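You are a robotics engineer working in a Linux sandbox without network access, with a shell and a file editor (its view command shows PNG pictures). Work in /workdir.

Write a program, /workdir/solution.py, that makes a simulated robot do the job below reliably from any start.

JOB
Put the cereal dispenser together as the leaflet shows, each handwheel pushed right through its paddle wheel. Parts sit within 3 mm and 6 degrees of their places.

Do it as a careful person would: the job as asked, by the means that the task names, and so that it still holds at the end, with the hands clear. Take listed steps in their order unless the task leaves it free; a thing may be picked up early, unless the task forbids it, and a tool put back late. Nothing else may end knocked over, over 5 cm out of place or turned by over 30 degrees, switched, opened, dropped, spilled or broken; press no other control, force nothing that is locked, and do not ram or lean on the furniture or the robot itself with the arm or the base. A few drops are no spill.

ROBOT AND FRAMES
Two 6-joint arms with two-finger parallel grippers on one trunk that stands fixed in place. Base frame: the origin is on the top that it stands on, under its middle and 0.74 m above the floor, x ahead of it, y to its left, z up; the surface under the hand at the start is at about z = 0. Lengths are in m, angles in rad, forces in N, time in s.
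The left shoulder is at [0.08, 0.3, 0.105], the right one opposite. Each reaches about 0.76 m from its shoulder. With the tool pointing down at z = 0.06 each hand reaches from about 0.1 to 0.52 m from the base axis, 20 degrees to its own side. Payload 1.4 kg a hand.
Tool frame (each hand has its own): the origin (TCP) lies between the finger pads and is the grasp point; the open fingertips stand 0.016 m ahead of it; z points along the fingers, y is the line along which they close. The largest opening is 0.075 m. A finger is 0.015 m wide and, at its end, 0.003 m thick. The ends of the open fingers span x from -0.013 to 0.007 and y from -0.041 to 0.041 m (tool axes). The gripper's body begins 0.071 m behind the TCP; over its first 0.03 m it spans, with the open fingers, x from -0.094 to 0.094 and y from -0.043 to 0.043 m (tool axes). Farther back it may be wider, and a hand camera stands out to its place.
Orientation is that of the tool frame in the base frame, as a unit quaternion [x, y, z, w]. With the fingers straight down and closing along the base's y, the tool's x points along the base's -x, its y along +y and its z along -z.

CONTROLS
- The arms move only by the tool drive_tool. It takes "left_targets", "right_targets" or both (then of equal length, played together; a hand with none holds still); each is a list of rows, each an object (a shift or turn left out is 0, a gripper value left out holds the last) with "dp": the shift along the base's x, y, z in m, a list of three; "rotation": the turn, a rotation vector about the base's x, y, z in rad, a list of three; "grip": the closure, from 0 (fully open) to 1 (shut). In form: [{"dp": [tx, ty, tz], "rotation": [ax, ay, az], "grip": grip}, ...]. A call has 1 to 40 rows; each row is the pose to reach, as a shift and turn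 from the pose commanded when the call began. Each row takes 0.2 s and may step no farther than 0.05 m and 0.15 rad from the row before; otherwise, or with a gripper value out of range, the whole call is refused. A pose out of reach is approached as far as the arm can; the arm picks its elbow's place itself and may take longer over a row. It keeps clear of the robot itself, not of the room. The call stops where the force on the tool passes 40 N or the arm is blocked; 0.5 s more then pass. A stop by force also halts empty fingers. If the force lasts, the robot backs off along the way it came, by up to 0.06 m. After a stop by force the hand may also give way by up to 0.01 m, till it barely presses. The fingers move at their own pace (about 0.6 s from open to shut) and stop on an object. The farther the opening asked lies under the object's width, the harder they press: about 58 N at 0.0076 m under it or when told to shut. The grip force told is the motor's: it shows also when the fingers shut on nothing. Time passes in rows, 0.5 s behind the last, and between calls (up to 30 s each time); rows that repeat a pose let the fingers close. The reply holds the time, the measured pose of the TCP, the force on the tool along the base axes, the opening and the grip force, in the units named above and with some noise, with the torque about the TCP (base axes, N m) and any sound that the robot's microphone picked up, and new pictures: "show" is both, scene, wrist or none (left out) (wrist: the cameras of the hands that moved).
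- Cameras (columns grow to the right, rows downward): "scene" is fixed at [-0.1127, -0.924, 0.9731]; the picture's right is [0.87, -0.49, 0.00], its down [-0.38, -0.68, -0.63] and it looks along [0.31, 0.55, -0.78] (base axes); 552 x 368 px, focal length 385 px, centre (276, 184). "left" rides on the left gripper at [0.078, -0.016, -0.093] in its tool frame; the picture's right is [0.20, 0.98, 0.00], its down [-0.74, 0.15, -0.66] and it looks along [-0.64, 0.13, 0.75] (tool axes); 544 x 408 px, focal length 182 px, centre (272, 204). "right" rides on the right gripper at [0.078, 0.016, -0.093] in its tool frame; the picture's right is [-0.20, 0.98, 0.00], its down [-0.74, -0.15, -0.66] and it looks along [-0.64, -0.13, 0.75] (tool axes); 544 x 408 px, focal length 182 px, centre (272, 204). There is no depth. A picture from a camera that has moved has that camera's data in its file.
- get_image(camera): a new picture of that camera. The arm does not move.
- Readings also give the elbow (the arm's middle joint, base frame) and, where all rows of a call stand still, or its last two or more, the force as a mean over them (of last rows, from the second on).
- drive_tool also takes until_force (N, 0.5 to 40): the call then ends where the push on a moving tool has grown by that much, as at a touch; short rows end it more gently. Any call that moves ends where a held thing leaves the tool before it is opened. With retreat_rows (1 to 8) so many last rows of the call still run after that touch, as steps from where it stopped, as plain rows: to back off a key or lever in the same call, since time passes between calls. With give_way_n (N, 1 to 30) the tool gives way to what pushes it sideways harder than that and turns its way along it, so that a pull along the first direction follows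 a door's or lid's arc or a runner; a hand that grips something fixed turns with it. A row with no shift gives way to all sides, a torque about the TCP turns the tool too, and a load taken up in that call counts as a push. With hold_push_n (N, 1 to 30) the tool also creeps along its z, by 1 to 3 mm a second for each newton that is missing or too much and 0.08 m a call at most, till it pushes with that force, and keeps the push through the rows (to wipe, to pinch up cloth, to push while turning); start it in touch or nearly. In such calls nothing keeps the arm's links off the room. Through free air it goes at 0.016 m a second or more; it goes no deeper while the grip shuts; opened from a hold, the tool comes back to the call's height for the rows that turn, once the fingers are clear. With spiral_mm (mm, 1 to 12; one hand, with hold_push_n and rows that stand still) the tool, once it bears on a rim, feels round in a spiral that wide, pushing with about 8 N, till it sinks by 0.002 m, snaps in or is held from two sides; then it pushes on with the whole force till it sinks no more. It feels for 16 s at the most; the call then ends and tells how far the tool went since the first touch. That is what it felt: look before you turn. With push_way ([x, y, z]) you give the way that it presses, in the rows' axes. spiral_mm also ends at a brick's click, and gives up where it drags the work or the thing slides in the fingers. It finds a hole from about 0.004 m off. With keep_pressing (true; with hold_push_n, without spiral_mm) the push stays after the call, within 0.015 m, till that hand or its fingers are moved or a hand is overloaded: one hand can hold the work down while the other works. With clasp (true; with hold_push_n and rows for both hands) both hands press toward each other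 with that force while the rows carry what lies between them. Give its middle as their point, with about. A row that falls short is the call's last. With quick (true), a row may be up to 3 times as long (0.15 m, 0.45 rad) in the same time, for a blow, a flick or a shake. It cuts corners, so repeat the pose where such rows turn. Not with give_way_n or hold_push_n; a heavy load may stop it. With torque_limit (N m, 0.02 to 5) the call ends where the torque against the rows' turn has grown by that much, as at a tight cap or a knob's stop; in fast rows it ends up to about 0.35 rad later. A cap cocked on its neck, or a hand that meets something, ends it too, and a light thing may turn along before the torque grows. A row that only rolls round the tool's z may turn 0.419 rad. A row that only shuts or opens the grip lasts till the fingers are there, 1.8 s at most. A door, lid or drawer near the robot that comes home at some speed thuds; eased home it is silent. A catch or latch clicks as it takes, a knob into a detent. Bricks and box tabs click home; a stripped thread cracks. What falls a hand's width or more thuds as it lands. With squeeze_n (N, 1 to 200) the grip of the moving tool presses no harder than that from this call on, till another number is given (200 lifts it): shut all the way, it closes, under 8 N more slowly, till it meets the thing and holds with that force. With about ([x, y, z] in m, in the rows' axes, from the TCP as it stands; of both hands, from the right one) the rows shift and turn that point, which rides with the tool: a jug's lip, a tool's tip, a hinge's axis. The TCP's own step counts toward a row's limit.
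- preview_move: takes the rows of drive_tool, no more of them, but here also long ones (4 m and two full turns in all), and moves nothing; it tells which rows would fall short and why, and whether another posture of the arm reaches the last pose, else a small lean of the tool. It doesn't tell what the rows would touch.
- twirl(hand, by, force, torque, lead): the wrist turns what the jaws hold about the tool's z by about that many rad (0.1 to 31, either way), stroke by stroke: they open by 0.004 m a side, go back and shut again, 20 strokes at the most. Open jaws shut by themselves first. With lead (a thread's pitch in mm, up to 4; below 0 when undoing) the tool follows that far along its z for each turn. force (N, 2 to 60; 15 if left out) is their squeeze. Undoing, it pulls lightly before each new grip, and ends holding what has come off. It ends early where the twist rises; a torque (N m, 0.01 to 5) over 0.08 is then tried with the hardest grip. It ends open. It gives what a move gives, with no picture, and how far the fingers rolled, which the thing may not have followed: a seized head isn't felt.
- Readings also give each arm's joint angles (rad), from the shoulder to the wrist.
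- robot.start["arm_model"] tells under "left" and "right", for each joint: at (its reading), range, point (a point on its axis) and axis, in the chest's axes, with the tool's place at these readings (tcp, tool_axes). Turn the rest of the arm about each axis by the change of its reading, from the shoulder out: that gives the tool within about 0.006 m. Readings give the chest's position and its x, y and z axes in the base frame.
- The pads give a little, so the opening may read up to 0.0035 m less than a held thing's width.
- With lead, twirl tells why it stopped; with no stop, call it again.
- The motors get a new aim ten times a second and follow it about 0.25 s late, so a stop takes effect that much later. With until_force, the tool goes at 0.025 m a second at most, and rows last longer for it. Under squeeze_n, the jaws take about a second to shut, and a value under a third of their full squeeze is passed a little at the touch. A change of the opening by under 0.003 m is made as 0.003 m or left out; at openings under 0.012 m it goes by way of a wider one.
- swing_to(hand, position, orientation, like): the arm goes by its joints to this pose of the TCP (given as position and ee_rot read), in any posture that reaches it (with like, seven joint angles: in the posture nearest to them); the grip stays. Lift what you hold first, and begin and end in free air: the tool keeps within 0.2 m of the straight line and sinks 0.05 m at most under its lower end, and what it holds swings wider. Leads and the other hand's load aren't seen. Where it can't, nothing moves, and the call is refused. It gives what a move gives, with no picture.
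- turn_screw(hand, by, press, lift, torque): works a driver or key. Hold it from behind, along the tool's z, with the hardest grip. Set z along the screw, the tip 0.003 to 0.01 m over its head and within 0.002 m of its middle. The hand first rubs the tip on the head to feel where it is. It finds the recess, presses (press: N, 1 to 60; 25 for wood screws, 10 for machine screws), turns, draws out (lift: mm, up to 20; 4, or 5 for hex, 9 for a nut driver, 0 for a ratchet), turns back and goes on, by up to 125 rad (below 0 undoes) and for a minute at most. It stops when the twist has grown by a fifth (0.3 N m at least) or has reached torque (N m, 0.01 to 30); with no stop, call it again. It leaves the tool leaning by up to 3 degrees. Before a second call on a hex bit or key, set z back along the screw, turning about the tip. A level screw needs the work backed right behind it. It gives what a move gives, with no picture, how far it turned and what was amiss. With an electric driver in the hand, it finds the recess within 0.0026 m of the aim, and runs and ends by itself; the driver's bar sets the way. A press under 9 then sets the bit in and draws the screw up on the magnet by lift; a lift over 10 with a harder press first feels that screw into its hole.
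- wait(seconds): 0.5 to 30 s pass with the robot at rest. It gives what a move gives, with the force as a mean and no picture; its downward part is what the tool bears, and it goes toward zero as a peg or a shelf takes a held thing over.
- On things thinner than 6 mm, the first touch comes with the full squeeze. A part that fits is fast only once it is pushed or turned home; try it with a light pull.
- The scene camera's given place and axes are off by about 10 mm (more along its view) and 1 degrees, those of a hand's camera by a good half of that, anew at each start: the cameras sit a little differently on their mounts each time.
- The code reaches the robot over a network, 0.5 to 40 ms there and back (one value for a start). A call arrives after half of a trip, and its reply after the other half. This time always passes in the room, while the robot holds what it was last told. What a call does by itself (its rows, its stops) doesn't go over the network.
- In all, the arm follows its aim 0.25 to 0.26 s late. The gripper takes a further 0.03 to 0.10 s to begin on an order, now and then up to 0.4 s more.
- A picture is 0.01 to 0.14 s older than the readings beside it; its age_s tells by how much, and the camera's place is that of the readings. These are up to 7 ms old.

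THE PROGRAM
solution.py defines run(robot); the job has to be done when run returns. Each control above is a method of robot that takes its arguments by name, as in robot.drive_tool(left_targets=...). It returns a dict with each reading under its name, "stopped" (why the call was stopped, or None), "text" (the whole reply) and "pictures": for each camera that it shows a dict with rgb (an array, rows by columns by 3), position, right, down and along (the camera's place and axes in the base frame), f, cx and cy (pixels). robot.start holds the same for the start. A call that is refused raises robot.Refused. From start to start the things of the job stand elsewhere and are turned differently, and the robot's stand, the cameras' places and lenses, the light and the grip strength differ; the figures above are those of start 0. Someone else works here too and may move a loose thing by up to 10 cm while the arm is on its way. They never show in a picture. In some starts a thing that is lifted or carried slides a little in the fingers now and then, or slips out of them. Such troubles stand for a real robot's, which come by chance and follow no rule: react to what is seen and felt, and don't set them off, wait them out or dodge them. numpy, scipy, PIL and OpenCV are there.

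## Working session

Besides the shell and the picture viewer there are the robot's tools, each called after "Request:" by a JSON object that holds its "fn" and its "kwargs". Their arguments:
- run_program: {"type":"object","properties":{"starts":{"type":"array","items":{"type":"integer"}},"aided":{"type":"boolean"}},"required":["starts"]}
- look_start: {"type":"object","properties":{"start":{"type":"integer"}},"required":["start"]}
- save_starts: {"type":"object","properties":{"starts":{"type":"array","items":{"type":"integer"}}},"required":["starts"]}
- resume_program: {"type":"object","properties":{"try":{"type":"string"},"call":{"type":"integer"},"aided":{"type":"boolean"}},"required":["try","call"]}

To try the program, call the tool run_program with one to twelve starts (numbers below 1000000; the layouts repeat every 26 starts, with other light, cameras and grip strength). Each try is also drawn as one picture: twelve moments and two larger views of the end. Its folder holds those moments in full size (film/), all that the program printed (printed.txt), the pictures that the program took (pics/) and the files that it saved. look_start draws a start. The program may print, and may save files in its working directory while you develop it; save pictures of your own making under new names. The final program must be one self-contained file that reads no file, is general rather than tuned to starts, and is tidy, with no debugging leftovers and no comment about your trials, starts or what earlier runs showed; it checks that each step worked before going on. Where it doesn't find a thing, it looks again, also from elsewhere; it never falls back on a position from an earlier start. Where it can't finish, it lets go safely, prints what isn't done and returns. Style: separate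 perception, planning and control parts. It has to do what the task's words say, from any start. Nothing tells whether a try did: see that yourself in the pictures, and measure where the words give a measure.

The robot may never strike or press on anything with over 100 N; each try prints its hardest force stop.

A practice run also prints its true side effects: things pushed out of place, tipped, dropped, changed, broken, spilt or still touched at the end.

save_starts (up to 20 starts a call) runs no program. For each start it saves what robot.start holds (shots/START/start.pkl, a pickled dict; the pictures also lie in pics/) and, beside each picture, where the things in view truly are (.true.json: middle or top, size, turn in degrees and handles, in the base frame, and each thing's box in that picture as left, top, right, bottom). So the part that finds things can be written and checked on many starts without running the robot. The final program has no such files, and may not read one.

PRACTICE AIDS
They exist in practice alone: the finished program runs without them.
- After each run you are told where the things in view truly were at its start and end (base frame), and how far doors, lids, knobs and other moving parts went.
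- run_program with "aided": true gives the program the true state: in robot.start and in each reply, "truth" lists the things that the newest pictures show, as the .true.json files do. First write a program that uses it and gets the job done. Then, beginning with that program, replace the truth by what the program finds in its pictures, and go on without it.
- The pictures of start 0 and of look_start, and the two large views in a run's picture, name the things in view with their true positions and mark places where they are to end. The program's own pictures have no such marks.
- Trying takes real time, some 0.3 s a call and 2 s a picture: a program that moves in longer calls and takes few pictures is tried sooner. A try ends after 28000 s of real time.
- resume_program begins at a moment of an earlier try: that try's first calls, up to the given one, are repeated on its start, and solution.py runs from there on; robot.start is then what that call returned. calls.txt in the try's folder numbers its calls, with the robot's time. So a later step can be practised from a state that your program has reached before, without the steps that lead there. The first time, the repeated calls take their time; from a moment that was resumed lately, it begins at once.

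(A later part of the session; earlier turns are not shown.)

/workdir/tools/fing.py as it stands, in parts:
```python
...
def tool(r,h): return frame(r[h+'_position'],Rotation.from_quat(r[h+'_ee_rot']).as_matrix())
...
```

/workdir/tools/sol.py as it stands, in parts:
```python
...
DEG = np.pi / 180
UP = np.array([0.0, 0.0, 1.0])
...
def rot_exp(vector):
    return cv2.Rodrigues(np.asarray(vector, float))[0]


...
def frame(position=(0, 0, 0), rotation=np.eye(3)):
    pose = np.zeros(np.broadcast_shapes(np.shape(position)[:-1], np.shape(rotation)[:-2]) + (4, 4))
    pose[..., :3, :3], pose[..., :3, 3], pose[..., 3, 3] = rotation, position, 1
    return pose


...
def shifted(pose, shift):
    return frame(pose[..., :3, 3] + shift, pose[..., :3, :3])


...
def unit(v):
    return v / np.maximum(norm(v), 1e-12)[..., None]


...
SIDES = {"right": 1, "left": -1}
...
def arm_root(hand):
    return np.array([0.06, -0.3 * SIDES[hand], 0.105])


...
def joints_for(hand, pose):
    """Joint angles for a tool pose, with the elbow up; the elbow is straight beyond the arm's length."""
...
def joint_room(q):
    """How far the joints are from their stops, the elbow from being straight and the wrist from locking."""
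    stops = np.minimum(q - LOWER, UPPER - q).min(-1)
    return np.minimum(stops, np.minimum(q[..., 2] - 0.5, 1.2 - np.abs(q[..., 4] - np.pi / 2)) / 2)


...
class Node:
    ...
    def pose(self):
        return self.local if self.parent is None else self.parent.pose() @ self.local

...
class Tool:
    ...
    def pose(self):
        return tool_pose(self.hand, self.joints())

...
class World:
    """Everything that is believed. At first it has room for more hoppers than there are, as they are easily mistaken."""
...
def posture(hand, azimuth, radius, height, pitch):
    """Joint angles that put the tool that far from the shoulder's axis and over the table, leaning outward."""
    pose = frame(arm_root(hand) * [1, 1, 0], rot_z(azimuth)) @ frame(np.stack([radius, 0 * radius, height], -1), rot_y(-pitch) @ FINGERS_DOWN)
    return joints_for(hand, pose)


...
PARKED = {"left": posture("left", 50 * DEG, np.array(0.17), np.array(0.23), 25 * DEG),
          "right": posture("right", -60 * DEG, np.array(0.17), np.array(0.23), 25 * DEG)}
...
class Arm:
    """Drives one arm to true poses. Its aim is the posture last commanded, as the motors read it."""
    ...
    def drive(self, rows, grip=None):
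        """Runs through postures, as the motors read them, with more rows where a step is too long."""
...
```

```bash
cd /workdir; cat src/k_plan.py; cat tools/plansim.py
```

```text
# ======================================================================================
# Planning: how to hold a part
# ======================================================================================

LEAST_GAP, LEAST_ROOM, LIFT = 5 * MM, 0.06, 0.025 * UP


class Place:
    """A pose for a part, with the way along which it comes out and the parts that it sits on or in."""

    def __init__(self, pose, way=LIFT, supports=()):
        self.pose, self.way, self.supports = pose, way, tuple(supports)


class Hold:
    """A way for a hand to hold a part at a place. The empty hand comes and goes by the shift back."""

    def __init__(self, hand, grasp, place, tool, back, cost):
        self.hand, self.grasp, self.place, self.tool, self.back, self.cost = hand, grasp, place, tool, back, cost


def reaches(world, hand, kind, place, grasps, taking):
    """The tool poses of each grasp's variants at a place (or a stack of them), and how awkward each is."""
    slants = kind.slants if taking and not place.supports else np.zeros(1)
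    tips = at(z=14) @ turned(rot_x(slants)) @ at(z=-14)
    variants = kind.symmetries[:, None] @ np.array([g.pose for g in grasps])[:, None, None] @ tips
    tools = place.pose[..., None, None, None, :, :] @ variants
    q, lifted = (joints_for(hand, pose) - world.tools[hand].misreading() for pose in (tools, shifted(tools, place.way)))
    spare = np.minimum(joint_room(q), joint_room(lifted))
    costs = (np.array([g.cost for g in grasps])[:, None, None] + np.abs(slants) / (8 * DEG)
             + 2 * ramp(spare, 0.25, LEAST_ROOM) ** 2 + 0.6 * (q[..., 4] - np.pi / 2) ** 2 + 0.05 * q[..., 5] ** 2)
    costs[(spare < LEAST_ROOM) | (tools[..., 2, 2] > -0.2)] = np.inf
    return tools.reshape(tools.shape[:-4] + (-1, 4, 4)), costs.reshape(costs.shape[:-2] + (-1,))


def holds(world, hand, part, place, room, grasps, taking):
    """The best hold for each of the grasps that the hand can use at a place. The room has the part there."""
    found = {}
    if not grasps:
        return found
    tools, costs = reaches(world, hand, part.kind, place, grasps, taking)
    openings = np.array([g.opening if taking else g.release() for g in grasps])
    top = carry(place.pose, part.kind.skin)[:, 2].max()
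    for opening in set(openings):
        which, variant = np.nonzero(np.isfinite(costs) & (openings == opening)[:, None])
        if not len(which):
            continue
        tool, body = tools[which, variant], Body(hand, room, opening)
        rise = np.maximum(top - carry(tool, [[0, 0, 0.016]])[:, :, 2], 0) + 0.012
        for back in (rise * UP, rise * tool[:, :3, 2] / np.minimum(tool[:, 2:3, 2], -0.5)):
            q = joints_for(hand, np.stack([shifted(tool, shift) for shift in (0, back / 2, back, place.way / 2, place.way)]))
            gap = body.clearance(q.reshape(-1, 6), (part,) + place.supports).reshape(5, -1).min(0)
            spare = joint_room(q[2] - world.tools[hand].misreading())
            total = costs[which, variant] + 3 * ramp(gap, 0.012, LEAST_GAP) ** 2 + ramp(spare, 0.15, 0.03)
            for k in np.flatnonzero((gap > LEAST_GAP) & (spare > 0.03)):
                grasp = grasps[which[k]]
                if grasp not in found or total[k] < found[grasp].cost:
                    found[grasp] = Hold(hand, grasp, place, tool[k], back[k], total[k])
    return found


# ======================================================================================
# Planning: the leaflet's steps, and what to move next
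# ======================================================================================

class Seat:
    """Where a part belongs on its support. It comes in against the way, engaging over the last depth of it."""

    def __init__(self, part, support, local, way, depth, firm=True):
        self.part, self.support, self.local, self.way, self.depth = part, support, local, np.array(way) * MM, depth * MM
        self.firm = firm
        self.play = spread((1, 1, 0.4), (0.4, 0.4, 0.07 / part.kind.radius))

    def taken(self):
        return self.support is None or self.part.parent is self.support.part

    def pose(self, site=None):
        """The pose as the parts under it stand now, or with the stand at another site."""
        if self.support is None:
            return self.part.pose() if site is None else site
        real = site is None and self.support.taken()
        return (self.support.part.pose() if real else self.support.pose(site)) @ self.local

    def direction(self):
        return self.pose()[:3, :3] @ unit(self.way)

    def pose_at(self, gap):
        return shifted(self.pose(), gap * self.direction())

    def stages(self):
        """Gaps to reach one after the other, past the rim and home, each with how far short the part may stay."""
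        home = (0.0, np.clip(0.35 * self.depth, 1.6 * MM, 4 * MM))
        return [(self.depth - 7 * MM, 3.5 * MM), home] if self.depth > 12 * MM else [home]

    def misfit(self, gap):
        """How far the part's leading end is off its pose at that gap: across the way at most, and along it."""
        skin, along = self.part.kind.skin, self.direction()
        heights = skin @ unit(self.way)
        leading = skin[heights < heights.min() + 8 * MM]
        errors = carry(self.part.pose(), leading) - carry(self.pose_at(gap), leading)
        return norm(errors - np.outer(errors @ along, along)).max(), (np.mean(errors @ along) + np.max(errors @ along)) / 2

    def place(self, site=None):
        pose, supports, seat = self.pose(site), [], self.support
        while seat:
            supports, seat = supports + [seat.part], seat.support
        return Place(pose, pose[:3, :3] @ self.way, supports)


def leaflet_seats(world):
    """The seats in the leaflet's order; the stand's x runs from its orange label to its green one."""
    def twins(name):
        return sorted(world.named(name), key=lambda part: carry(inverse(stand.part.pose()), part.middle())[0])

    def coloured(name):
        return world.named("orange " + name) + world.named("green " + name)

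    stand = Seat(world.named("stand")[0], None, at(), (0, 0, 0), 0)
    tray = Seat(world.named("tray")[0], stand, at(z=16), (0, 0, 20), 4)
    bridge = Seat(world.named("bridge")[0], stand, at(z=116), (0, 0, 29), 20)
    chutes = [Seat(part, bridge, at(x, 0, -10), (0, 0, 25), 16) for part, x in zip(twins("chute"), (-WINDOW_X, WINDOW_X))]
    paddles = [Seat(part, chute, at(z=51), (0, 0, 42), 22) for part, chute in zip(twins("paddle wheel"), chutes)]
    wheels = [Seat(part, chute, at(0, -10, 51), (0, -70, 0), 61.5) for part, chute in zip(coloured("handwheel"), chutes)]
    hoppers = [Seat(part, chute, at(z=58), (0, 0, 18), 8) for part, chute in zip(twins("hopper"), chutes)]
    lids = [Seat(part, hopper, at(z=123), (0, 0, 16), 7, False) for part, hopper in zip(coloured("lid"), hoppers)]
    return [tray, bridge] + chutes + paddles + wheels + hoppers + lids


class Move:
    """Taking a part and putting it down again, on its seat or, with none, on the table."""

    def __init__(self, part, take, put, seat=None):
        self.part, self.take, self.put, self.seat = part, take, put, seat
        self.cost = take.cost + put.cost


PARKED = {"left": posture("left", 50 * DEG, np.array(0.17), np.array(0.23), 25 * DEG),
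          "right": posture("right", -60 * DEG, np.array(0.17), np.array(0.23), 25 * DEG)}
SITES = frame(np.mgrid[0.25:0.35:0.03, -0.31:-0.16:0.035, 0:1].reshape(3, -1, 1).transpose(1, 2, 0),
              rot_z(np.array([-100, -90, -80]) * DEG)).reshape(-1, 4, 4)
UNREACHABLE = 12.0


def other(hand):
    return "left" if hand == "right" else "right"


class Planner:
    def __init__(self, world):
        self.world, self.seats = world, leaflet_seats(world)
        self.stand = self.seats[0].support.part
        self.site = None

    def open_seats(self):
        return [seat for seat in self.seats if not seat.taken()]

    def room(self, layout, hand, idle=None):
        idle = PARKED[other(hand)] if idle is None else idle
        return Room(layout, self.world.rests + arm_boxes(other(hand), idle))

    def holds(self, part, place, layout, taking, grasps=None):
        """For each hand, the best hold for each grasp."""
        return {hand: holds(self.world, hand, part, place, self.room({**layout, part: place.pose}, hand),
                            list(part.kind.grasps if grasps is None else grasps[hand]), taking) for hand in SIDES}

    def source(self, part, layout):
        """Where a part is. One that hangs in its seat has to come out by the seat's way."""
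        for seat in self.seats:
            place = seat.place()
            if seat.part.kind is part.kind and seat.support.taken() and apart(place.pose, layout[part]) < seat.depth + 0.02:
                return Place(layout[part], place.way, place.supports)
        return Place(layout[part])

    def direct(self, part, goal, layout, seat=None):
        puts = self.holds(part, goal, layout, False)
        takes = self.holds(part, self.source(part, layout), layout, True, puts)
        moves = [Move(part, take, puts[hand][grasp], seat) for hand in SIDES for grasp, take in takes[hand].items()]
        return sorted(moves, key=lambda move: move.cost)

    def layout_before(self, seat, layout, site=None):
        """How things will stand when it is this seat's turn."""
        earlier = self.seats[:self.seats.index(seat)]
        moved = {} if site is None else {self.stand: site}
        return {**layout, **moved, **{s.part: s.pose(site) for s in earlier if site is not None or not s.taken()}}

    def spots(self, part, layout, keep_free):
        """Poses in which the part can lie on the table, and a cost for how near they are to other things."""
        kind = part.kind
        spun = kind.lies[0] @ kind.symmetries @ inverse(kind.lies[0])
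        yaws = np.arange(0, 2 * np.pi / np.sum(spun[:, 2, 2] > 0.999) - 1e-6, (10 if kind.radius > 0.1 else 22.5) * DEG)
        grid = np.mgrid[0.1:0.45:0.02, -0.74:0.34:0.02, 0:1].reshape(3, -1, 1).transpose(1, 2, 0)
        poses = frame(grid, rot_z(yaws)).reshape(-1, 4, 4) @ kind.lies[0]
        fixed = [box for hand in SIDES for box in arm_boxes(hand, PARKED[hand])]
        room = Room({p: pose for p, pose in layout.items() if p is not part}, self.world.rests + fixed + keep_free)
        gaps = room.floor_gaps(carry(poses, kind.skin)).min(1)
        return poses[gaps > 0.014], 2.5 * ramp(gaps[gaps > 0.014], 0.06, 0.014) ** 2

    def keep_free(self, part):
        """The table around the stand, where no part is to be set down; tall ones keep farther off."""
        margin = 45 if part.kind.middle[2] > 0.05 else 5
        sites = [self.stand.pose()] + ([] if self.site is None else [self.site])
        return [(site @ at(0, -margin, 10), (140 + margin, 62 + 2 * margin, 10)) for site in sites]

    def rough_costs(self, part, poses, partners, taking):
        """The least cost at each pose, by reach alone, of a hold together with its partner at the other end."""
        best = np.full(len(poses), np.inf)
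        for hand, paired in partners.items():
            grasps = sorted(paired, key=lambda grasp: paired[grasp].cost)[:10]
            near = np.flatnonzero(norm((poses[:, :3, 3] - arm_root(hand))[:, :2]) < 0.62)
            for rows in np.array_split(near, len(near) // 200 + 1) if grasps and len(near) else []:
                costs = reaches(self.world, hand, part.kind, Place(poses[rows]), grasps, taking)[1].min(-1)
                best[rows] = np.minimum(best[rows], (costs + [paired[g].cost for g in grasps]).min(-1))
        return best

    def set_aside(self, seat, layout, takes=None, keep_free=()):
        """Moves that lay a part on the table where it can be taken to its seat from, the best first."""
        part, source = seat.part, self.source(seat.part, layout)
        takes = takes or self.holds(part, source, layout, True)
        later = self.layout_before(seat, layout, self.site)
        finals = self.holds(part, seat.place(self.site), later, False)
        poses, costs = self.spots(part, layout, self.keep_free(part) + list(keep_free))
        costs += 2 * apart(poses, source.pose) + 2 * apart(poses, seat.pose(self.site))
        totals = costs + self.rough_costs(part, poses, takes, False)
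        totals[np.isfinite(totals)] += self.rough_costs(part, poses[np.isfinite(totals)], finals, True)
        moves = []
        for _ in range(120):
            k = np.argmin(totals) if len(totals) else None
            if k is None or totals[k] > min([move.cost + 0.3 for move in moves], default=1e9):
                break
            totals[(apart(poses, poses[k]) < 0.03) & (angle_between(poses, poses[k]) < 12 * DEG)] += 0.5
            totals[k], spot = np.inf, Place(poses[k])
            again = self.holds(part, spot, later, True, finals)
            onward = [hold.cost + finals[hand][grasp].cost for hand in SIDES for grasp, hold in again[hand].items()]
            for hand, puts in self.holds(part, spot, layout, False, takes).items() if onward else []:
                for grasp, put in puts.items():
                    moves.append(Move(part, takes[hand][grasp], put))
                    moves[-1].cost += min(onward) + costs[k]
        return sorted(moves, key=lambda move: move.cost)

    def site_cost(self, site):
        """How awkward the whole job is with the stand at this site and nothing else around."""
        total = 0.0
        for seat in self.open_seats():
            found = self.holds(seat.part, seat.place(site), self.layout_before(seat, {}, site), False)
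            least = min([hold.cost for hand in SIDES for hold in found[hand].values()], default=UNREACHABLE)
            total += min(least + max(least - 1.5, 0), UNREACHABLE)
        return total

    def in_the_way(self, site, layout):
        """The seats whose parts lie where the stand would pass on its way to the site."""
        sweep = [(blend(self.stand.pose(), site, share) @ at(z=10), (140, 62, 10)) for share in np.linspace(0, 1, 5)]
        room = Room({}, sweep)
        return [seat for seat in self.open_seats()
                if room.gaps(carry(layout[seat.part], seat.part.kind.skin) * [1, 1, 0]).min() < 0.012 * (apart(site, self.stand.pose()) > 0)]

    def choose_site(self, layout):
        """Where the stand should be, or None if it may as well stay."""
        here = self.stand.pose()
        best = (self.site_cost(here) - 1.5, None)
        free = Room({}, self.world.rests).floor_gaps(carry(SITES, self.stand.kind.skin)).min(1) > 0.012
        efforts = [25 * apart(site, here) + 4 * angle_between(site, here) + len(self.in_the_way(site, layout)) for site in SITES[free]]
        for k in np.argsort(efforts)[:30]:
            if efforts[k] + 8 < best[0]:
                best = min(best, (efforts[k] + self.site_cost(SITES[free][k]), SITES[free][k]), key=lambda entry: entry[0])
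        return best[1]

    def unblock(self, seat, layout):
        """Moves that take away what lies nearest to a part that no hand gets at."""
        spots = [layout[seat.part], seat.pose()]
        near = Room({}, [(spot, (30, 30, 30)) for spot in spots])
        others = sorted((s for s in self.open_seats() if s is not seat),
                        key=lambda s: near.gaps(carry(layout[s.part], s.part.kind.skin)).min() - s.part.kind.middle[2])[:3]
        helpful = [s for s in others
                   if self.direct(seat.part, seat.place(), {p: pose for p, pose in layout.items() if p is not s.part})]
        for s in helpful + others:
            yield from self.set_aside(s, layout, keep_free=[(frame(spots[0][:3, 3]), (110, 110, 10))])

    def moves(self):
        """What could be moved next, the best first."""
        layout, seats = self.world.layout(), self.open_seats()
        if self.site is not None:
            for seat in self.in_the_way(self.site, layout):
                yield from self.set_aside(seat, layout)
            yield from self.direct(self.stand, Place(self.site, 0 * UP), layout)
        for seat in seats[1:]:
            later = self.layout_before(seat, layout)
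            if not self.direct(seat.part, seat.place(), later):
                takes = self.holds(seat.part, self.source(seat.part, layout), later, True)
                if min([hold.cost for hand in SIDES for hold in takes[hand].values()], default=UNREACHABLE) > 2.5:
                    yield from self.set_aside(seat, layout)
        direct = self.direct(seats[0].part, seats[0].place(), layout, seats[0])
        yield from (move for move in direct if move.cost < 6)
        yield from sorted(self.set_aside(seats[0], layout) + direct, key=lambda move: move.cost + 2 * (move.seat is None))
        yield from self.unblock(seats[0], layout)
exec(open('/workdir/tools/dbg.py').read())
def world_from_truth(n):
    S=pickle.load(open(f'/workdir/shots/{n}/start.pkl','rb')); W=World(S); T={}
    for f in glob.glob(f'/workdir/shots/{n}/pics/*.true.json'):
        for t in json.load(open(f))['things']: T[(t['name'],tuple(t['centre']))]=t
    for t in T.values():
        ps=[p for p in W.parts if p.name==TN.get(t['name']) and not p.known]
        if not ps: continue
        p=ps[0]; R=rot_z(t['yaw']*DEG); p.lay(frame((*t['centre'][:2],0),R)@p.kind.lies[0],1,1)
        if 'handwheel' in p.name: W.rests.append((p.pose()@at(0,28,-7),(16,7,10)))
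    return W
def sim(n,routes=True):
    W=world_from_truth(n)
    if len(W.known())<13: print(n,'incomplete'); return
    P=Planner(W); t0=time.time(); P.site=P.choose_site(W.layout()); st=P.stand.pose()
    out='%d st(%.2f,%.2f) '%(n,st[0,3],st[1,3])+('' if P.site is None else '->(%.2f,%.2f) '%tuple(P.site[:2,3]))+'%.0fs: '%(time.time()-t0)
    q=dict(PARKED)
    for it in range(30):
        if not P.open_seats(): break
        t0=time.time(); mv=None; skipped=0
        for m in P.moves():
            h=m.take.hand; lay=W.layout()
            if routes:
                r1=Route(Body(h,P.room(lay,h),m.take.grasp.opening),PARKED[h],joints_for(h,shifted(m.take.tool,m.take.back))).find()
                r2=r1 is not None and (m.part is P.stand or Route(Body(h,P.room({p:x for p,x in lay.items() if p is not m.part},h),m.take.grasp.width,carry(inverse(m.take.tool)@lay[m.part],m.part.kind.skin)),joints_for(h,shifted(m.take.tool,m.take.place.way)),joints_for(h,shifted(m.put.tool,m.put.place.way))).find() is not None)
                if not r2:
                    skipped+=1
                    if skipped>6: break
                    continue
            mv=m; break
        if mv is None: out+=' STUCK at '+P.open_seats()[0].part.name; break
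        nm=''.join(w[:2] for w in mv.part.name.split())
        out+=' %s%s%s%.1f%s'%(nm,'' if mv.seat else '>(%.2f,%.2f)'%tuple(mv.put.place.pose[:2,3]),mv.take.hand[0].upper(),mv.cost,'!'*skipped)+('[%.0fs]'%(time.time()-t0) if time.time()-t0>2.5 else '')
        if mv.seat: mv.part.put(mv.seat.support.part,mv.seat.local,spread(1,1))
        else: mv.part.lay(mv.put.place.pose,1,1)
        if mv.part is P.stand: P.site=None
    print(out,flush=True)
if __name__=='__main__':
    for n in sys.argv[1:]: sim(int(n))
```

```bash
cd /workdir; cat src/b_shape.py src/e_fit.py
```

```text
# ======================================================================================
# Shapes of the parts (millimetres in the calls, metres in the results)
# ======================================================================================

def square(half_x, half_y, corner=0.0):
    """Outline of a rectangle, counter-clockwise, with rounded corners if asked."""
    points = []
    for k, (sx, sy) in enumerate(((1, 1), (-1, 1), (-1, -1), (1, -1))):
        for a in (np.linspace(0, 90, 3) + 90 * k) * DEG if corner else [0.0]:
            points.append((sx * (half_x - corner) + corner * np.cos(a),
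                           sy * (half_y - corner) + corner * np.sin(a)))
    return np.array(points)


def circle(radius, sides=20):
    a = np.arange(sides) * 2 * np.pi / sides
    return radius * 1.006 * np.c_[np.cos(a), np.sin(a)]


ALONG_Y = turned(rot_x(-np.pi / 2))


class Shape:
    """Triangles that hide what lies behind them, edges to look for, and boxes to keep clear of."""

    def __init__(self, colour, clear=False):
        self.colour, self.clear = colour, clear
        self.triangles = np.zeros((0, 3, 3))
        self.edges = np.zeros((0, 4, 3))
        self.outline_only = np.zeros(0, bool)
        self.edge_colours, self.bevels = [], np.zeros(0)
        self.boxes = []

    def add_edge(self, a, b, left, right, outline_only, colour, bevel=0.0):
        self.bevels = np.append(self.bevels, bevel * MM)
        self.edges = np.concatenate([self.edges, [[a, b, left, right]]])
        self.outline_only = np.append(self.outline_only, outline_only)
        self.edge_colours.append(colour or self.colour)

    def loft(self, rings, pose=np.eye(4), caps=(-1, 1), round_sides=False, soft=(), unseen=(),
             solid=True, colour=None, bevel=0.0):
        """Skins a list of (outline, height).

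        A cap is the z direction that the end face looks along, or 0 for none. Soft rings and round
        sides show only where they are the outline; unseen rings are never looked for. The bevel is
        the radius by which the edges, or those of each ring, are rounded.
        """
        loops = [carry(pose, np.c_[o, np.full(len(o), z)] * MM) for o, z in rings]
        count, bevels = len(loops[0]), np.broadcast_to(bevel, len(rings))
        ahead = (np.arange(count) + 1) % count
        bands = [unit(np.cross(hi[ahead] - lo, hi - lo[ahead])) for lo, hi in zip(loops, loops[1:])]
        ends = [np.tile(pose[:3, 2] * cap, (count, 1)) if cap else band
                for cap, band in zip(caps, (bands[0], bands[-1]))]
        faces = []
        for lo, hi, band in zip(loops, loops[1:], bands):
            for i, j in enumerate(ahead):
                faces += [(lo[i], lo[j], hi[j]), (lo[i], hi[j], hi[i])]
                self.add_edge(lo[j], hi[j], band[i], band[j], round_sides, colour, 0.0 if round_sides else bevels[0])
        normals = [ends[0]] + bands + [ends[1]]
        for k, loop in enumerate(loops):
            if k not in unseen:
                for i, j in enumerate(ahead):
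                    self.add_edge(loop[i], loop[j], normals[k][i], normals[k + 1][i], k in soft, colour, bevels[k])
        for cap, loop in zip(caps, (loops[0], loops[-1])):
            if cap and solid:
                faces += [(loop[0], loop[i], loop[i + 1])[::cap] for i in range(1, count - 1)]
        self.triangles = np.concatenate([self.triangles, faces])

    def block(self, half_x, half_y, low, high, pose=np.eye(4), **options):
        self.loft([(square(half_x, half_y), low), (square(half_x, half_y), high)], pose, **options)

    def plate(self, half_x, half_y, z, pose=np.eye(4), facing=1):
        """A face without edges."""
        p = carry(pose, np.c_[square(half_x, half_y), np.full(4, z)] * MM)
        self.triangles = np.concatenate([self.triangles, [p[[0, 1, 2]][::facing], p[[0, 2, 3]][::facing]]])

    def mark(self, outline, pose, colour=None):
        """A line drawn on a face that looks along the pose's z."""
        loop = carry(pose, np.c_[outline, np.zeros(len(outline))] * MM)
        for a, b in zip(loop, np.roll(loop, -1, 0)):
            self.add_edge(a, b, pose[:3, 2], pose[:3, 2], False, colour or "any")

    def keep_clear(self, half_x, half_y, low, high, x=0.0, y=0.0):
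        self.boxes.append(np.array([[x, y, (low + high) / 2], [half_x, half_y, (high - low) / 2]]) * MM)

    def keep_walls_clear(self, half_x, half_y, low, high):
        for side in (-1, 1):
            self.keep_clear(half_x, 1.5, low, high, y=side * (half_y - 1.5))
            self.keep_clear(1.5, half_y, low, high, x=side * (half_x - 1.5))

    def skin(self, spacing=26 * MM):
        """Points spread over the boxes."""
        points = []
        for centre, half in self.boxes:
            lines = [np.linspace(-h, h, int(2 * h / spacing) + 2) if h > 3 * MM else [0.0] for h in half]
            points += list(centre + np.stack(np.meshgrid(*lines), -1).reshape(-1, 3))
        return np.array(points)[np.unique(np.round(np.array(points) / (9 * MM)), axis=0, return_index=True)[1]]


# ======================================================================================
# Perception: pictures and the fitting of shapes to their edges
# ======================================================================================

class View:
    """A picture with its lens, how well each pixel matches each of the parts' colours, and its edges."""

    MARGIN = 64

    def __init__(self, picture):
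        self.rgb = np.asarray(picture["rgb"], np.float32)
        self.f, self.centre = picture["f"], np.array([picture["cx"], picture["cy"]]) - 0.5
        self.size = np.array(self.rgb.shape[1::-1])
        axes = np.c_[picture["right"], picture["down"], picture["along"]]
        self.told_pose = frame(picture["position"], Rotation.from_matrix(axes).as_matrix())
        self.image = cv2.GaussianBlur(self.rgb, (0, 0), 0.6)
        self.logs = np.log(cv2.GaussianBlur(self.rgb, (0, 0), 0.9) + 8)
        self.colours = self.match_colours()
        self.cover_with(np.full(self.rgb.shape[:2], 9.0, np.float32))

    def cover_with(self, depths):
        """Takes the depth of the robot in each pixel; its own gripper is at zero."""
        self.cover, self.free = depths, (depths > 0).astype(np.float32)
        self.fields = {}

    def match_colours(self):
        r, g, b = cv2.split(self.logs)
        blue, light = b - r, (r + g + b) / 3
        top = ((blue > 0.15) & (blue < 0.65) & (g > r) & (g < b + 0.03) & (light > 4.2))[::3, ::3]
        top_blue, top_light = (float(np.median(m[::3, ::3][top])) for m in (blue, light)) if top.sum() > 300 else (0.35, 4.9)
        vivid = ramp(r - np.minimum(g, b), 0.45, 0.75)
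        yellowish = ramp((g - b) / np.maximum(r - b, 0.1), 0.2, 0.4)
        neutral = ramp(blue / top_blue, 0.75, 0.45) * ramp(np.maximum(r, g) - b, 0.4, 0.25)
        grey = ramp(np.maximum(np.maximum(r, g), b) - np.minimum(np.minimum(r, g), b), 0.5, 0.35)
        return {"red": vivid * (1 - yellowish),
                "orange": ramp(r - b, 0.7, 1.0) * yellowish,
                "green": ramp(g - np.maximum(r, b), 0.15, 0.35),
                "black": ramp(light - top_light, -0.45, -0.75) * grey,
                "finger": ramp(light - top_light, 0.0, -0.5) * grey,
                "white": neutral * ramp(light - top_light, -0.75, -0.35),
                "steel": neutral,
                "haze": ramp(blue / top_blue, 0.95, 0.7) * ramp(light - top_light, -0.6, -0.3) * grey}

    def field(self, colour):
        """A padded, blurred map of edge directions (as doubled angles) and of the slope of a colour."""
        if "edges" not in self.fields:
            dx, dy = (cv2.Sobel(self.logs, cv2.CV_32F, *d, scale=0.125) for d in ((1, 0), (0, 1)))
            xx, xy, yy = (cv2.transform(m, np.ones((1, 3))) for m in (dx * dx, dx * dy, dy * dy))
            self.fields["edges"] = [m / (xx + yy + 2.5e-4) * self.free for m in (xx - yy, 2 * xy)]
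        if colour not in self.fields:
            slopes = [cv2.Sobel(self.colours[colour], cv2.CV_32F, *d, scale=-0.6) * self.free for d in ((1, 0), (0, 1))]
            stack = cv2.GaussianBlur(cv2.merge(self.fields["edges"] + slopes), (0, 0), 1.4)
            self.fields[colour] = cv2.copyMakeBorder(stack, *[self.MARGIN] * 4, cv2.BORDER_CONSTANT)
        return self.fields[colour]

    def pixels(self, points):
        return self.f * points[..., :2] / np.maximum(points[..., 2:], 1e-3) + self.centre

    def rays(self, pixels):
        slopes = (np.asarray(pixels, float) - self.centre) / self.f
        return np.concatenate([slopes, np.ones_like(slopes[..., :1])], -1)

    @staticmethod
    def sample(image, pixels):
        grid = pixels.astype(np.float32).reshape(len(pixels), -1, 2)
        values = cv2.remap(image, grid, None, cv2.INTER_LINEAR, borderMode=cv2.BORDER_REPLICATE)
        return values if pixels.ndim == 3 else values[:, 0]

    def shows(self, points):
        pixels = self.pixels(points)
        inside = (points[:, 2] > 0.02) & np.all((pixels > 2) & (pixels < self.size - 3), axis=1)
        columns, rows = np.round(pixels[inside]).astype(int).T
        inside[inside] = points[inside, 2] < self.cover[rows, columns]
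        return inside

    def paint(self, image, triangles, value):
        """Fills triangles that are given in the camera's axes."""
        for corners in self.pixels(triangles[triangles[..., 2].min(1) > 0.01]):
            cv2.fillConvexPoly(image, np.round(corners).astype(np.int32), value)


class Screen:
    """Tells which points, in the camera's axes, lie behind a shape."""

    def __init__(self, shape, pose):
        corners = carry(pose, shape.triangles)
        crossed = np.cross(corners[:, [1, 2, 0]], corners[:, [2, 0, 1]])
        volume = np.einsum("ij,ij->i", crossed[:, 0], corners[:, 0])
        facing = volume < -1e-12
        self.weights = (crossed[facing] / volume[facing, None, None]).transpose(1, 2, 0).astype(np.float32)
        self.middle = corners.reshape(-1, 3).mean(0)
        self.radius = norm(corners.reshape(-1, 3) - self.middle).max()

    def hides(self, points, slack=0.7 * MM):
        hidden, distance = np.zeros(len(points), bool), norm(points)
        near = (points @ self.middle / distance) ** 2 > self.middle @ self.middle - self.radius ** 2
        if near.any() and self.weights.size:
            a, b, c = (points[near] * (1 - slack / distance[near, None])).astype(np.float32) @ self.weights
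            hidden[near] = np.any((np.minimum(np.minimum(a, b), c) >= 0) & (a + b + c > 1), axis=1)
        return hidden


class Contour:
    """Points along the edges of a shape that the camera should see, with the edges found near them."""

    SPACING = 3.0

    def __init__(self, view, shape, pose, screens, most=260):
        self.view, self.shape = view, shape
        a, b = carry(pose, shape.edges[:, 0]), carry(pose, shape.edges[:, 1])
        left, right = (shape.edges[:, k] @ pose[:3, :3].T for k in (2, 3))
        facing = np.stack([np.sum(n * (a + b), 1) for n in (left, right)])
        outline = facing.prod(0) < 0
        wanted = (outline | ((facing.min(0) < 0) & ~shape.outline_only)) & (np.maximum(a[:, 2], b[:, 2]) > 0.02)
        ends = [np.clip(view.pixels(p), -150, view.size + 150) for p in (a, b)]
        length = norm(ends[0] - ends[1]) * wanted
        spacing = max(self.SPACING, length.sum() / (2.5 * most))
        steps = np.where(length > 0.25 * spacing, np.maximum(np.round(length / spacing), 1), 0).astype(int)
        edge = np.repeat(np.arange(len(a)), steps)
        share = (np.arange(len(edge)) - np.repeat(np.cumsum(steps) - steps, steps) + 0.5) / steps[edge]
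        points = a[edge] + share[:, None] * (b - a)[edge]
        own = Screen(shape, pose)
        unhidden = ~own.hides(points)
        keep = unhidden & view.shows(points)
        plane = np.cross(a, b)
        plane *= np.where(np.sum(plane * (left + right), 1) < 0, -1, 1)[:, None]
        normals = unit(plane[edge, :2])
        both = left + right
        crest = unit(np.where(outline[:, None], plane, both))
        bevels = shape.bevels[:len(a)]
        rounding = bevels[:, None] * (crest - both / np.maximum(1 + np.sum(left * right, 1), 0.3)[:, None])
        step_out = np.c_[normals, np.zeros(len(edge))] * points[:, 2:] / view.f
        for screen in screens:
            keep[keep] = ~(screen.hides(points[keep]) | screen.hides((points + 2 * step_out)[keep], 3 * MM))
        self.share_seen = keep.sum() / max(unhidden.sum(), 1)
        self.edge, self.points, self.normals = edge[keep], (points + rounding[edge])[keep], normals[keep]
        self.outline, self.share = outline[self.edge], share[keep]
        self.outer = self.outline & ~own.hides((points + 1.5 * step_out)[keep] * 50)
        vague = (bevels * ~outline)[self.edge] * view.f / self.points[:, 2]
        self.length = np.minimum(length / np.maximum(steps, 1) / self.SPACING, 1.5)[self.edge] / (1 + (vague / 2) ** 2)
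        self.pixels = view.pixels(self.points)

    def slopes(self, normals=None):
        """How far each point moves across its edge, in pixels, for a twist in the camera's axes."""
        normals, depth = self.normals if normals is None else normals, self.points[:, 2:]
        along = np.c_[normals, -np.sum(normals * self.points[:, :2], 1) / depth[:, 0]] * self.view.f / depth
        return np.c_[along, np.cross(self.points, along)]

    def likeness(self, shifts):
        """A rough measure of how well the contour suits the picture at each of these shifts."""
        rows = slice(None, None, max(1, len(self.points) // 80))
        field, (nx, ny) = self.view.field(self.shape.colour), self.normals[rows].T
        spots = np.round(self.pixels[rows]).astype(int) + self.view.MARGIN
        index = (spots @ [1, field.shape[1]])[:, None] + shifts @ [1, field.shape[1]]
        wanted = np.c_[nx * nx - ny * ny, 2 * nx * ny, self.normals[rows] * self.outer[rows, None]]
        total = (field.reshape(-1, 4)[index] @ wanted[:, :, None].astype(np.float32))[..., 0].mean(0)
        return total * self.length.sum()

    def search(self, reach, most=4):
        """Finds the picture's edges near each point, and how well each suits the shape."""
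        view, count = self.view, len(self.points)
        offsets = np.arange(-reach - 1.5, reach + 1.6, 0.5)
        grid = self.pixels[:, None] + offsets[:, None] * self.normals[:, None]
        tangent = self.normals[:, None, ::-1] * [1, -1]
        profile = sum(view.sample(view.image, grid + k * tangent) for k in (-1, 0, 1)) / 3
        order = np.arange(count)
        together = (self.edge[:, None] == self.edge) & (np.abs(order[:, None] - order) <= (4 if self.shape.clear else 1))
        pooled = together.sum(1)
        profile = ((together / pooled[:, None]).astype(np.float32) @ profile.reshape(count, -1)).reshape(profile.shape)
        change, third = profile[:, 2:] - profile[:, :-2], np.full(3, 1 / 3, np.float32)
        strength = np.sqrt(np.maximum(2 * change ** 2 @ third - (change @ third) ** 2, 0))
        floor = (0.9 + 0.006 * profile[:, 2:-2] @ third) * (0.4 + 1.3 / np.sqrt(pooled))[:, None]
        mid, before, after = strength[:, 1:-1], strength[:, :-2], strength[:, 2:]
        ratio = mid / floor
        merit = np.where((mid > before) & (mid >= after), ramp(ratio, 0.6, 1.2) * ratio / (ratio + 1.5), 0)
        place = offsets[2:-2] + 0.25 * (before - after) / np.minimum(before - 2 * mid + after, -1e-6)
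        spots, out = grid[:, 2:-2], 1.6 * self.normals[:, None]
        merit *= view.sample(view.free, spots + out) * view.sample(view.free, spots - out)
        colours = np.array(self.shape.edge_colours)[self.edge]
        for colour in set(colours) & set(view.colours):
            rows = colours == colour
            inner, outer = (view.sample(view.colours[colour], (spots + k * out)[rows]) for k in (-1, 1))
            border = self.outer if colour == self.shape.colour else self.outline
            suits = np.where(border[rows, None], inner * (1 - 0.7 * outer), 0.6 * np.maximum(inner, outer))
            least = {"steel": 0.35, "black": 0.3, "haze": 0.7}.get(colour, 0.1)
            merit[rows] *= least + (1 - least) * suits
        best = np.argsort(-merit, 1)[:, :most]
        self.offsets, self.merits = np.take_along_axis(place, best, 1), np.take_along_axis(merit, best, 1)

    def found(self):
        """For each point, the merit of the edge that lies right on it."""
        return np.max(self.merits * np.exp(-0.5 * (self.offsets / 0.9) ** 2), 1)


def shift_grid(reach, most=12):
    steps = np.unique(np.round(np.linspace(-reach, reach, 2 * int(min(reach / 1.5, most)) + 1))).astype(int)
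    return np.stack(np.meshgrid(steps, steps), -1).reshape(-1, 2)


class Fit:
    """Brings a shape's edges onto the picture's.

    The shape is expected at a pose in the camera's axes, and off it by a twist with the covariance
    doubt. That twist is root @ unknowns, the unknowns being standard normal beforehand.
    """

    def __init__(self, view, shape, expected, doubt, screens, aligned=False):
        self.view, self.shape, self.expected, self.screens = view, shape, expected, screens
        self.root = np.linalg.cholesky(doubt)
        self.unknowns, self.information, self.scatter = np.zeros(6), np.eye(6), np.eye(6)
        self.support = self.size = self.evidence = 0.0
        if self.trace():
            self.slide(aligned)
        if self.trace() and self.blur() > 1.2:
            self.explore()
        for reach, widths in ((4, (1.5, 1.0)), (3, (0.8, 0.6, 0.6))):
            if self.trace():
                self.search(reach)
                self.unknowns = self.climb(self.unknowns[None], widths)[0][0]
        if self.trace():
            self.contour.search(2, 2)
            self.size = self.contour.length.sum()
            self.support = self.contour.found() @ self.contour.length / self.size
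            self.evidence = self.size * (self.support - 0.15) - 0.5 * self.unknowns @ self.unknowns

    def likelihood(self):
        """What the picture alone tells of the twist, as an information matrix and vector."""
        back = np.linalg.inv(self.root)
        return back.T @ (self.information - np.eye(6)) @ back, back.T @ self.information @ self.unknowns

    def trace(self):
        self.pose = nudged(self.expected, self.root @ self.unknowns)
        self.contour = Contour(self.view, self.shape, self.pose, self.screens)
        self.twists = adjoint(self.pose) @ self.root
        self.slopes = self.contour.slopes() @ self.twists
        return len(self.slopes) > 5

    def blur(self):
        """How far, in pixels, the edges may still be from where they are traced."""
        return np.percentile(norm(self.slopes @ self.scatter), 80)

    def search(self, reach):
        self.contour.search(reach)
        self.targets = self.contour.offsets + (self.slopes @ self.unknowns)[:, None]

    def slide(self, aligned):
        """Where the whole contour may lie far off, first finds the shift that suits it."""
        count = len(self.slopes)
        drift = np.array([self.contour.slopes(np.tile(n, (count, 1))).mean(0) for n in np.eye(2)]) @ self.twists
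        covariance = drift @ drift.T + 4 * np.eye(2)
        reach = min(3 * np.sqrt(np.linalg.eigvalsh(covariance)[-1]), self.view.MARGIN - 1)
        if reach > 13:
            shifts, weights = shift_grid(3 if aligned else reach, 22), np.linalg.inv(covariance)
            best = shifts[np.argmax(self.contour.likeness(shifts) - 0.5 * np.sum(shifts @ weights * shifts, 1))]
            self.unknowns = drift.T @ weights @ best
            self.scatter = np.linalg.cholesky(np.eye(6) - drift.T @ weights @ drift)

    def weigh(self, tries, width, rows=slice(None)):
        misses = self.targets[rows] - (tries @ self.slopes[rows].T)[..., None]
        return self.contour.merits[rows] * np.exp(-0.5 * (misses / width) ** 2)

    def climb(self, tries, widths):
        for width in widths:
            weights = self.weigh(tries, width)
            weight = weights.max(2) * self.contour.length / max(width, 1.0) ** 2
            targets = self.targets[np.arange(len(self.targets)), weights.argmax(2)]
            weighted = self.slopes.T * weight[:, None]
            information = weighted @ self.slopes + np.eye(6)
            tries = np.linalg.solve(information, weighted @ targets[..., None])[..., 0]
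        self.information = information[0]
        return tries, self.weigh(tries, widths[-1]).max(2) @ self.contour.length - 0.5 * np.sum(tries ** 2, 1)

    def explore(self, draws=500, kept=12):
        blur = self.blur()
        self.search(int(np.clip(2.8 * blur, 4, 30)))
        tries = self.unknowns + np.random.default_rng(0).normal(size=(draws, 6)) @ self.scatter.T
        tries[0] = self.unknowns
        width, rows = float(np.clip(blur / 2.5, 1.2, 4)), slice(None, None, max(1, len(self.slopes) // 70))
        scores = self.weigh(tries, width, rows).max(2) @ self.contour.length[rows]
        scores[0] = np.inf
        tries, scores = self.climb(tries[np.argsort(-scores)[:kept]], np.geomspace(width, 0.8, 6))
        self.unknowns = tries[np.argmax(scores)]
```

View /workdir/start0/pics/000_scene.png

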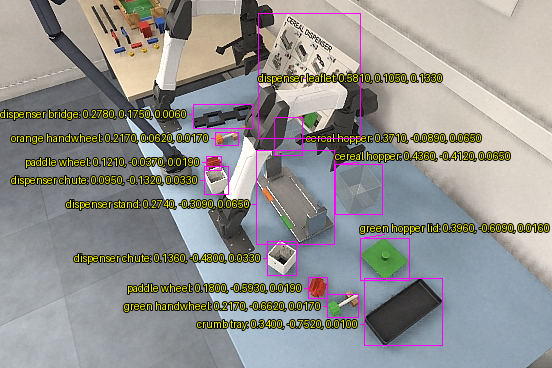

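```bash
cd /workdir; cat tools/devs.py tools/lg tools/ed.py tools/relook.py; ls runs/017_start1 | head -80; tail -30 runs/017_start1/log.txt | cut -c1-220
```

```text
exec(open('/workdir/tools/dbg.py').read())
def moves(*runs):
    M={}
    for run,upto in runs:
        with open(glob.glob(f'/workdir/runs/{run}*/moves.pkl')[0],'rb') as f:
            while 1:
                try: n,kw,r=pickle.load(f)
                except EOFError: break
                if n<=upto: M[n]=(kw,r)
    return M
def track(M,start):
    st=pickle.load(open(f'/workdir/shots/{start}/start.pkl','rb')); C={h:tool_pose(h,joints_read(st,h)) for h in SIDES}; out=[]
    for n in sorted(M):
        kw,r=M[n]; h='left' if 'left_targets' in kw else 'right'; rows=kw[h+'_targets']
        P=np.array([frame(C[h][:3,3]+t['dp'],rot_exp(t['rotation'])@C[h][:3,:3]) for t in rows]); C[h]=P[-1]
        out.append((n,h,joints_for(h,P),joints_read(r,h),r,kw))
    return out
if __name__=='__main__':
    for n,h,Q,q,r,kw in track(moves(('016',64),('017',999)),1):
        if 90<=n<=136: print(n,h[0],len(Q),(q/DEG).round(0)[:4],'dev',((q-Q[-1])/DEG).round(2),'dz %.1f'%((tool_pose(h,q)-tool_pose(h,Q[-1]))[2,3]/MM),r[h+'_contact_force'])
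#!/bin/bash
# lg [run] [from] : compact log
d=$(ls -d /workdir/runs/${1:-}* | tail -1); [ -z "$1" ] && d=$(ls -d /workdir/runs/* | tail -1)
echo $d; awk -v a=${2:-0} -v b=${3:-99999} '$1>=a && $1<=b' $d/log.txt | grep -v -E "${X:-glide err|CHECKPOINT|plan 0}" | sed 's/np.float64//g;s/  */ /g' | cut -c1-${W:-150}; tail -5 $d/printed.txt
def sub(f,a,b,c=1):
    f='/workdir/src/'+f+'.py' if '/' not in f else f
    s=open(f).read(); assert a in s,(f,a); open(f,'w').write(s.replace(a,b,c))
def cut(f,a,b,new):
    """replace from the start of a up to (not including) b"""
    f='/workdir/src/'+f+'.py'; s=open(f).read(); i=s.index(a); j=s.index(b,i+1) if b else len(s); open(f,'w').write(s[:i]+new+s[j:])
"""relook.py run n[,n..] [scale] [box] : redo looks offline and draw them"""
exec(open('/workdir/tools/dev.py').read())
def load(run,n):
    f=glob.glob(f'/workdir/runs/{run}/look_{n}_*.pkl')[-1] if str(n).isdigit() else f'/workdir/runs/{run}/look_{n}.pkl'
    return loads(open(f,'rb').read())
def redo(run,n):
    W,cam,pic,watched,T=load(run,n); tried={}; fol=Sight.follow
    def fol2(s,part,w):
        f=fol(s,part,w); tried[part]=f; return f
    Sight.follow=fol2; s=Eyes(None,W).study(cam,pic,watched); Sight.follow=fol
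    tried.update(s.fits); return W,s,tried,watched,T
if __name__=='__main__':
    run=glob.glob('/workdir/runs/%s*'%sys.argv[1])[0].split('/')[-1]; ims=[]
    sc=float(sys.argv[3]) if len(sys.argv)>3 else 1
    box=None if len(sys.argv)<5 else 'fit' if sys.argv[4]=='fit' else [int(v) for v in sys.argv[4].split(',')]
    for n in sys.argv[2].split(','):
        W,s,tried,watched,T=redo(run,n)
        print(n,' '.join('%s%s %.2f/%d'%('' if p in s.fits else '!',short(p),f.support,f.size) for p,f in tried.items() if f.size))
        fs=[f for p,f in tried.items() if box!='fit' or p is watched[0]]
        ims.append(draw(s.view,fs if not os.environ.get('RAW') or box=='fit' else [],sc,box,text=n))
    sheet(ims,int(os.environ.get('COLS',min(len(ims),3 if sc!=1 else 2))))
calls.txt
cp_112.pkl
cp_137.pkl
cp_158.pkl
cp_64.pkl
cp_89.pkl
film
film.png
log.txt
look_101_left.pkl
look_104_left.pkl
look_106_left.pkl
look_108_left.pkl
look_112_left.pkl
look_115_right.pkl
look_117_right.pkl
look_122_right.pkl
look_124_right.pkl
look_129_right.pkl
look_131_right.pkl
look_133_right.pkl
look_137_right.pkl
look_139_right.pkl
look_141_right.pkl
look_146_right.pkl
look_148_right.pkl
look_152_right.pkl
look_154_right.pkl
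look_156_right.pkl
look_158_right.pkl
look_67_right.pkl
look_69_right.pkl
look_74_right.pkl
look_76_right.pkl
look_81_right.pkl
look_83_right.pkl
look_85_right.pkl
look_89_right.pkl
look_92_left.pkl
look_94_left.pkl
look_99_left.pkl
moves.pkl
pics
printed.txt
solution.py
137   268 CHECKPOINT 
137   268 plan 0.1s
137   268 MOVE paddle wheel right 3.8 seat [ 62.  30.  84.  53. 118.  67.] [ 46. -18. 107.  64. 107.  32.]
139   273  look right 0.3s  !tr 0.21/145 pawh 0.49/182
141   277  look right 0.3s  !tr 0.01/136 pawh 0.49/208 !grli 0.00/111
142   280   glide err [0.34 1.44 4.89] [ 0.65 -0.47 -0.19] F [-2.2, -1.7, 0.0]
143   283   glide err [0.24 0.54 1.52] [ 0.24 -0.35  0.04] F [-0.7, -1.1, 0.6]
144   284   grip (0.0, 200) 0.022 50.2
145   286   glide err [ -1.35  -2.3  -13.5 ] [-1.07  0.61  0.14] F [-0.1, -1.0, -3.3]
146   286  look right 0.3s  !tr 0.01/135 !orli 0.30/334 pawh 0.49/178 !grli 0.00/99
148   291  look right 0.4s  br 0.46/358 ch 0.63/213 pawh 0.49/177
150   297   glide err [ 1.24 -1.28 -1.41] [-0.49 -0.08 -0.2 ] F [-0.6, 1.0, -0.2]
150   297    misfit@25 2.2 -1.3 [ 1.7  1.  -1.4 -0.  -0.5 -0.2]
151   300   glide err [ 0.34 -0.11 -1.02] [-0.16 -0.26 -0.  ] F [0.9, 0.3, 0.8]
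151   300    misfit@25 0.6 -0.9 [ 0.3  0.4 -1.   0.2 -0.2 -0. ]
152   300  look right 0.4s  br 0.48/364 ch 0.54/179 pawh 0.43/164
152   300    misfit@25 1.6 -1.0 [ 1.4  0.6 -1.1  0.2 -0.1 -0.2]
153   303   glide err [ 0.55 -0.17 -1.31] [-0.23 -0.09 -0.01] F [-0.5, -2.4, -1.6]
153   303    misfit@25 0.7 -1.3 [ 0.4  0.5 -1.3  0.  -0.2 -0. ]
154   303  look right 0.4s  br 0.50/363 ch 0.56/179 pawh 0.45/165
154   303    misfit@25 0.8 -1.3 [ 0.7  0.3 -1.4 -0.1 -0.2 -0.1]
155   306   glide err [-0.09 -1.08  1.37] [ 0.18 -0.02 -0.09] F [0.5, -1.4, -0.6]
155   306    misfit@15 1.0 1.4 [ 1.  -0.3  1.4  0.1  0.2 -0.1]
156   306  look right 0.4s  br 0.49/364 ch 0.58/190 pawh 0.40/136
156   306    misfit@15 1.1 1.7 [ 1.  -0.5  1.7 -0.   0.2 -0. ]
157   310   glide err [-0.44  0.57  2.81] [ 0.27 -0.16  0.  ] F [1.1, 0.7, 1.6]
157   310    misfit@0 0.8 0.4 [-0.7 -0.3  0.3  0.2  0.2  0. ]
158   310  look right 0.4s  br 0.50/372 ch 0.53/194 !pawh 0.33/49
158   310 TROUBLE the paddle wheel does not show in the fingers T [-59.   -1.8 157. ] yaw 0 tilt 91 z [0.138, 0.177] stand [0.255, -0.199] -81
158   310 CHECKPOINT 
```

```bash
cd /workdir; cat > solution.py <<'EOF'
exec(open('/workdir/tools/dev.py').read())
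def run(robot):
    W=World(robot.start); arms={h:Arm(robot,W,h) for h in SIDES}; out=[]
    for h,a in arms.items():
        s=a.tool.pose(); o=unit((s[:3,3]-arm_root(h))*[1,1,0]); p=rot_exp(np.cross(o,UP)*22*DEG)@s[:3,:3]
        a.drive(joints_for(h,np.array([shifted(s,0.015*UP),frame(s[:3,3]+0.1*UP-0.04*o,p)])))
        az=(40 if h=='left' else -60)*DEG
        a.drive(PARKED[h][None])
        for z,pitch,rs in ((0.2,0,(0.14,0.22,0.3,0.36)),(0.22,40,(0.46,0.38,0.3,0.22)),(0.32,45,(0.22,0.32,0.42))):
            for r in rs:
                q=posture(h,az,np.array(r),np.array(z),np.array(pitch*DEG))
                if joint_room(q)<0.06: continue
                d=[]
                for sg in (-1,1):
                    e=sg*np.array([1,1,-1,1,1,1])*3.5*DEG
                    a.drive(np.array([q+e,q+e,q+e,q+e*0.6,q+e*0.3,q,q])); d.append(a.tool.q-q)
                out.append((h,q,d))
        a.drive(PARKED[h][None])
    pickle.dump(out,open('fric.pkl','wb'))
EOF
```

```text
(no output)
```

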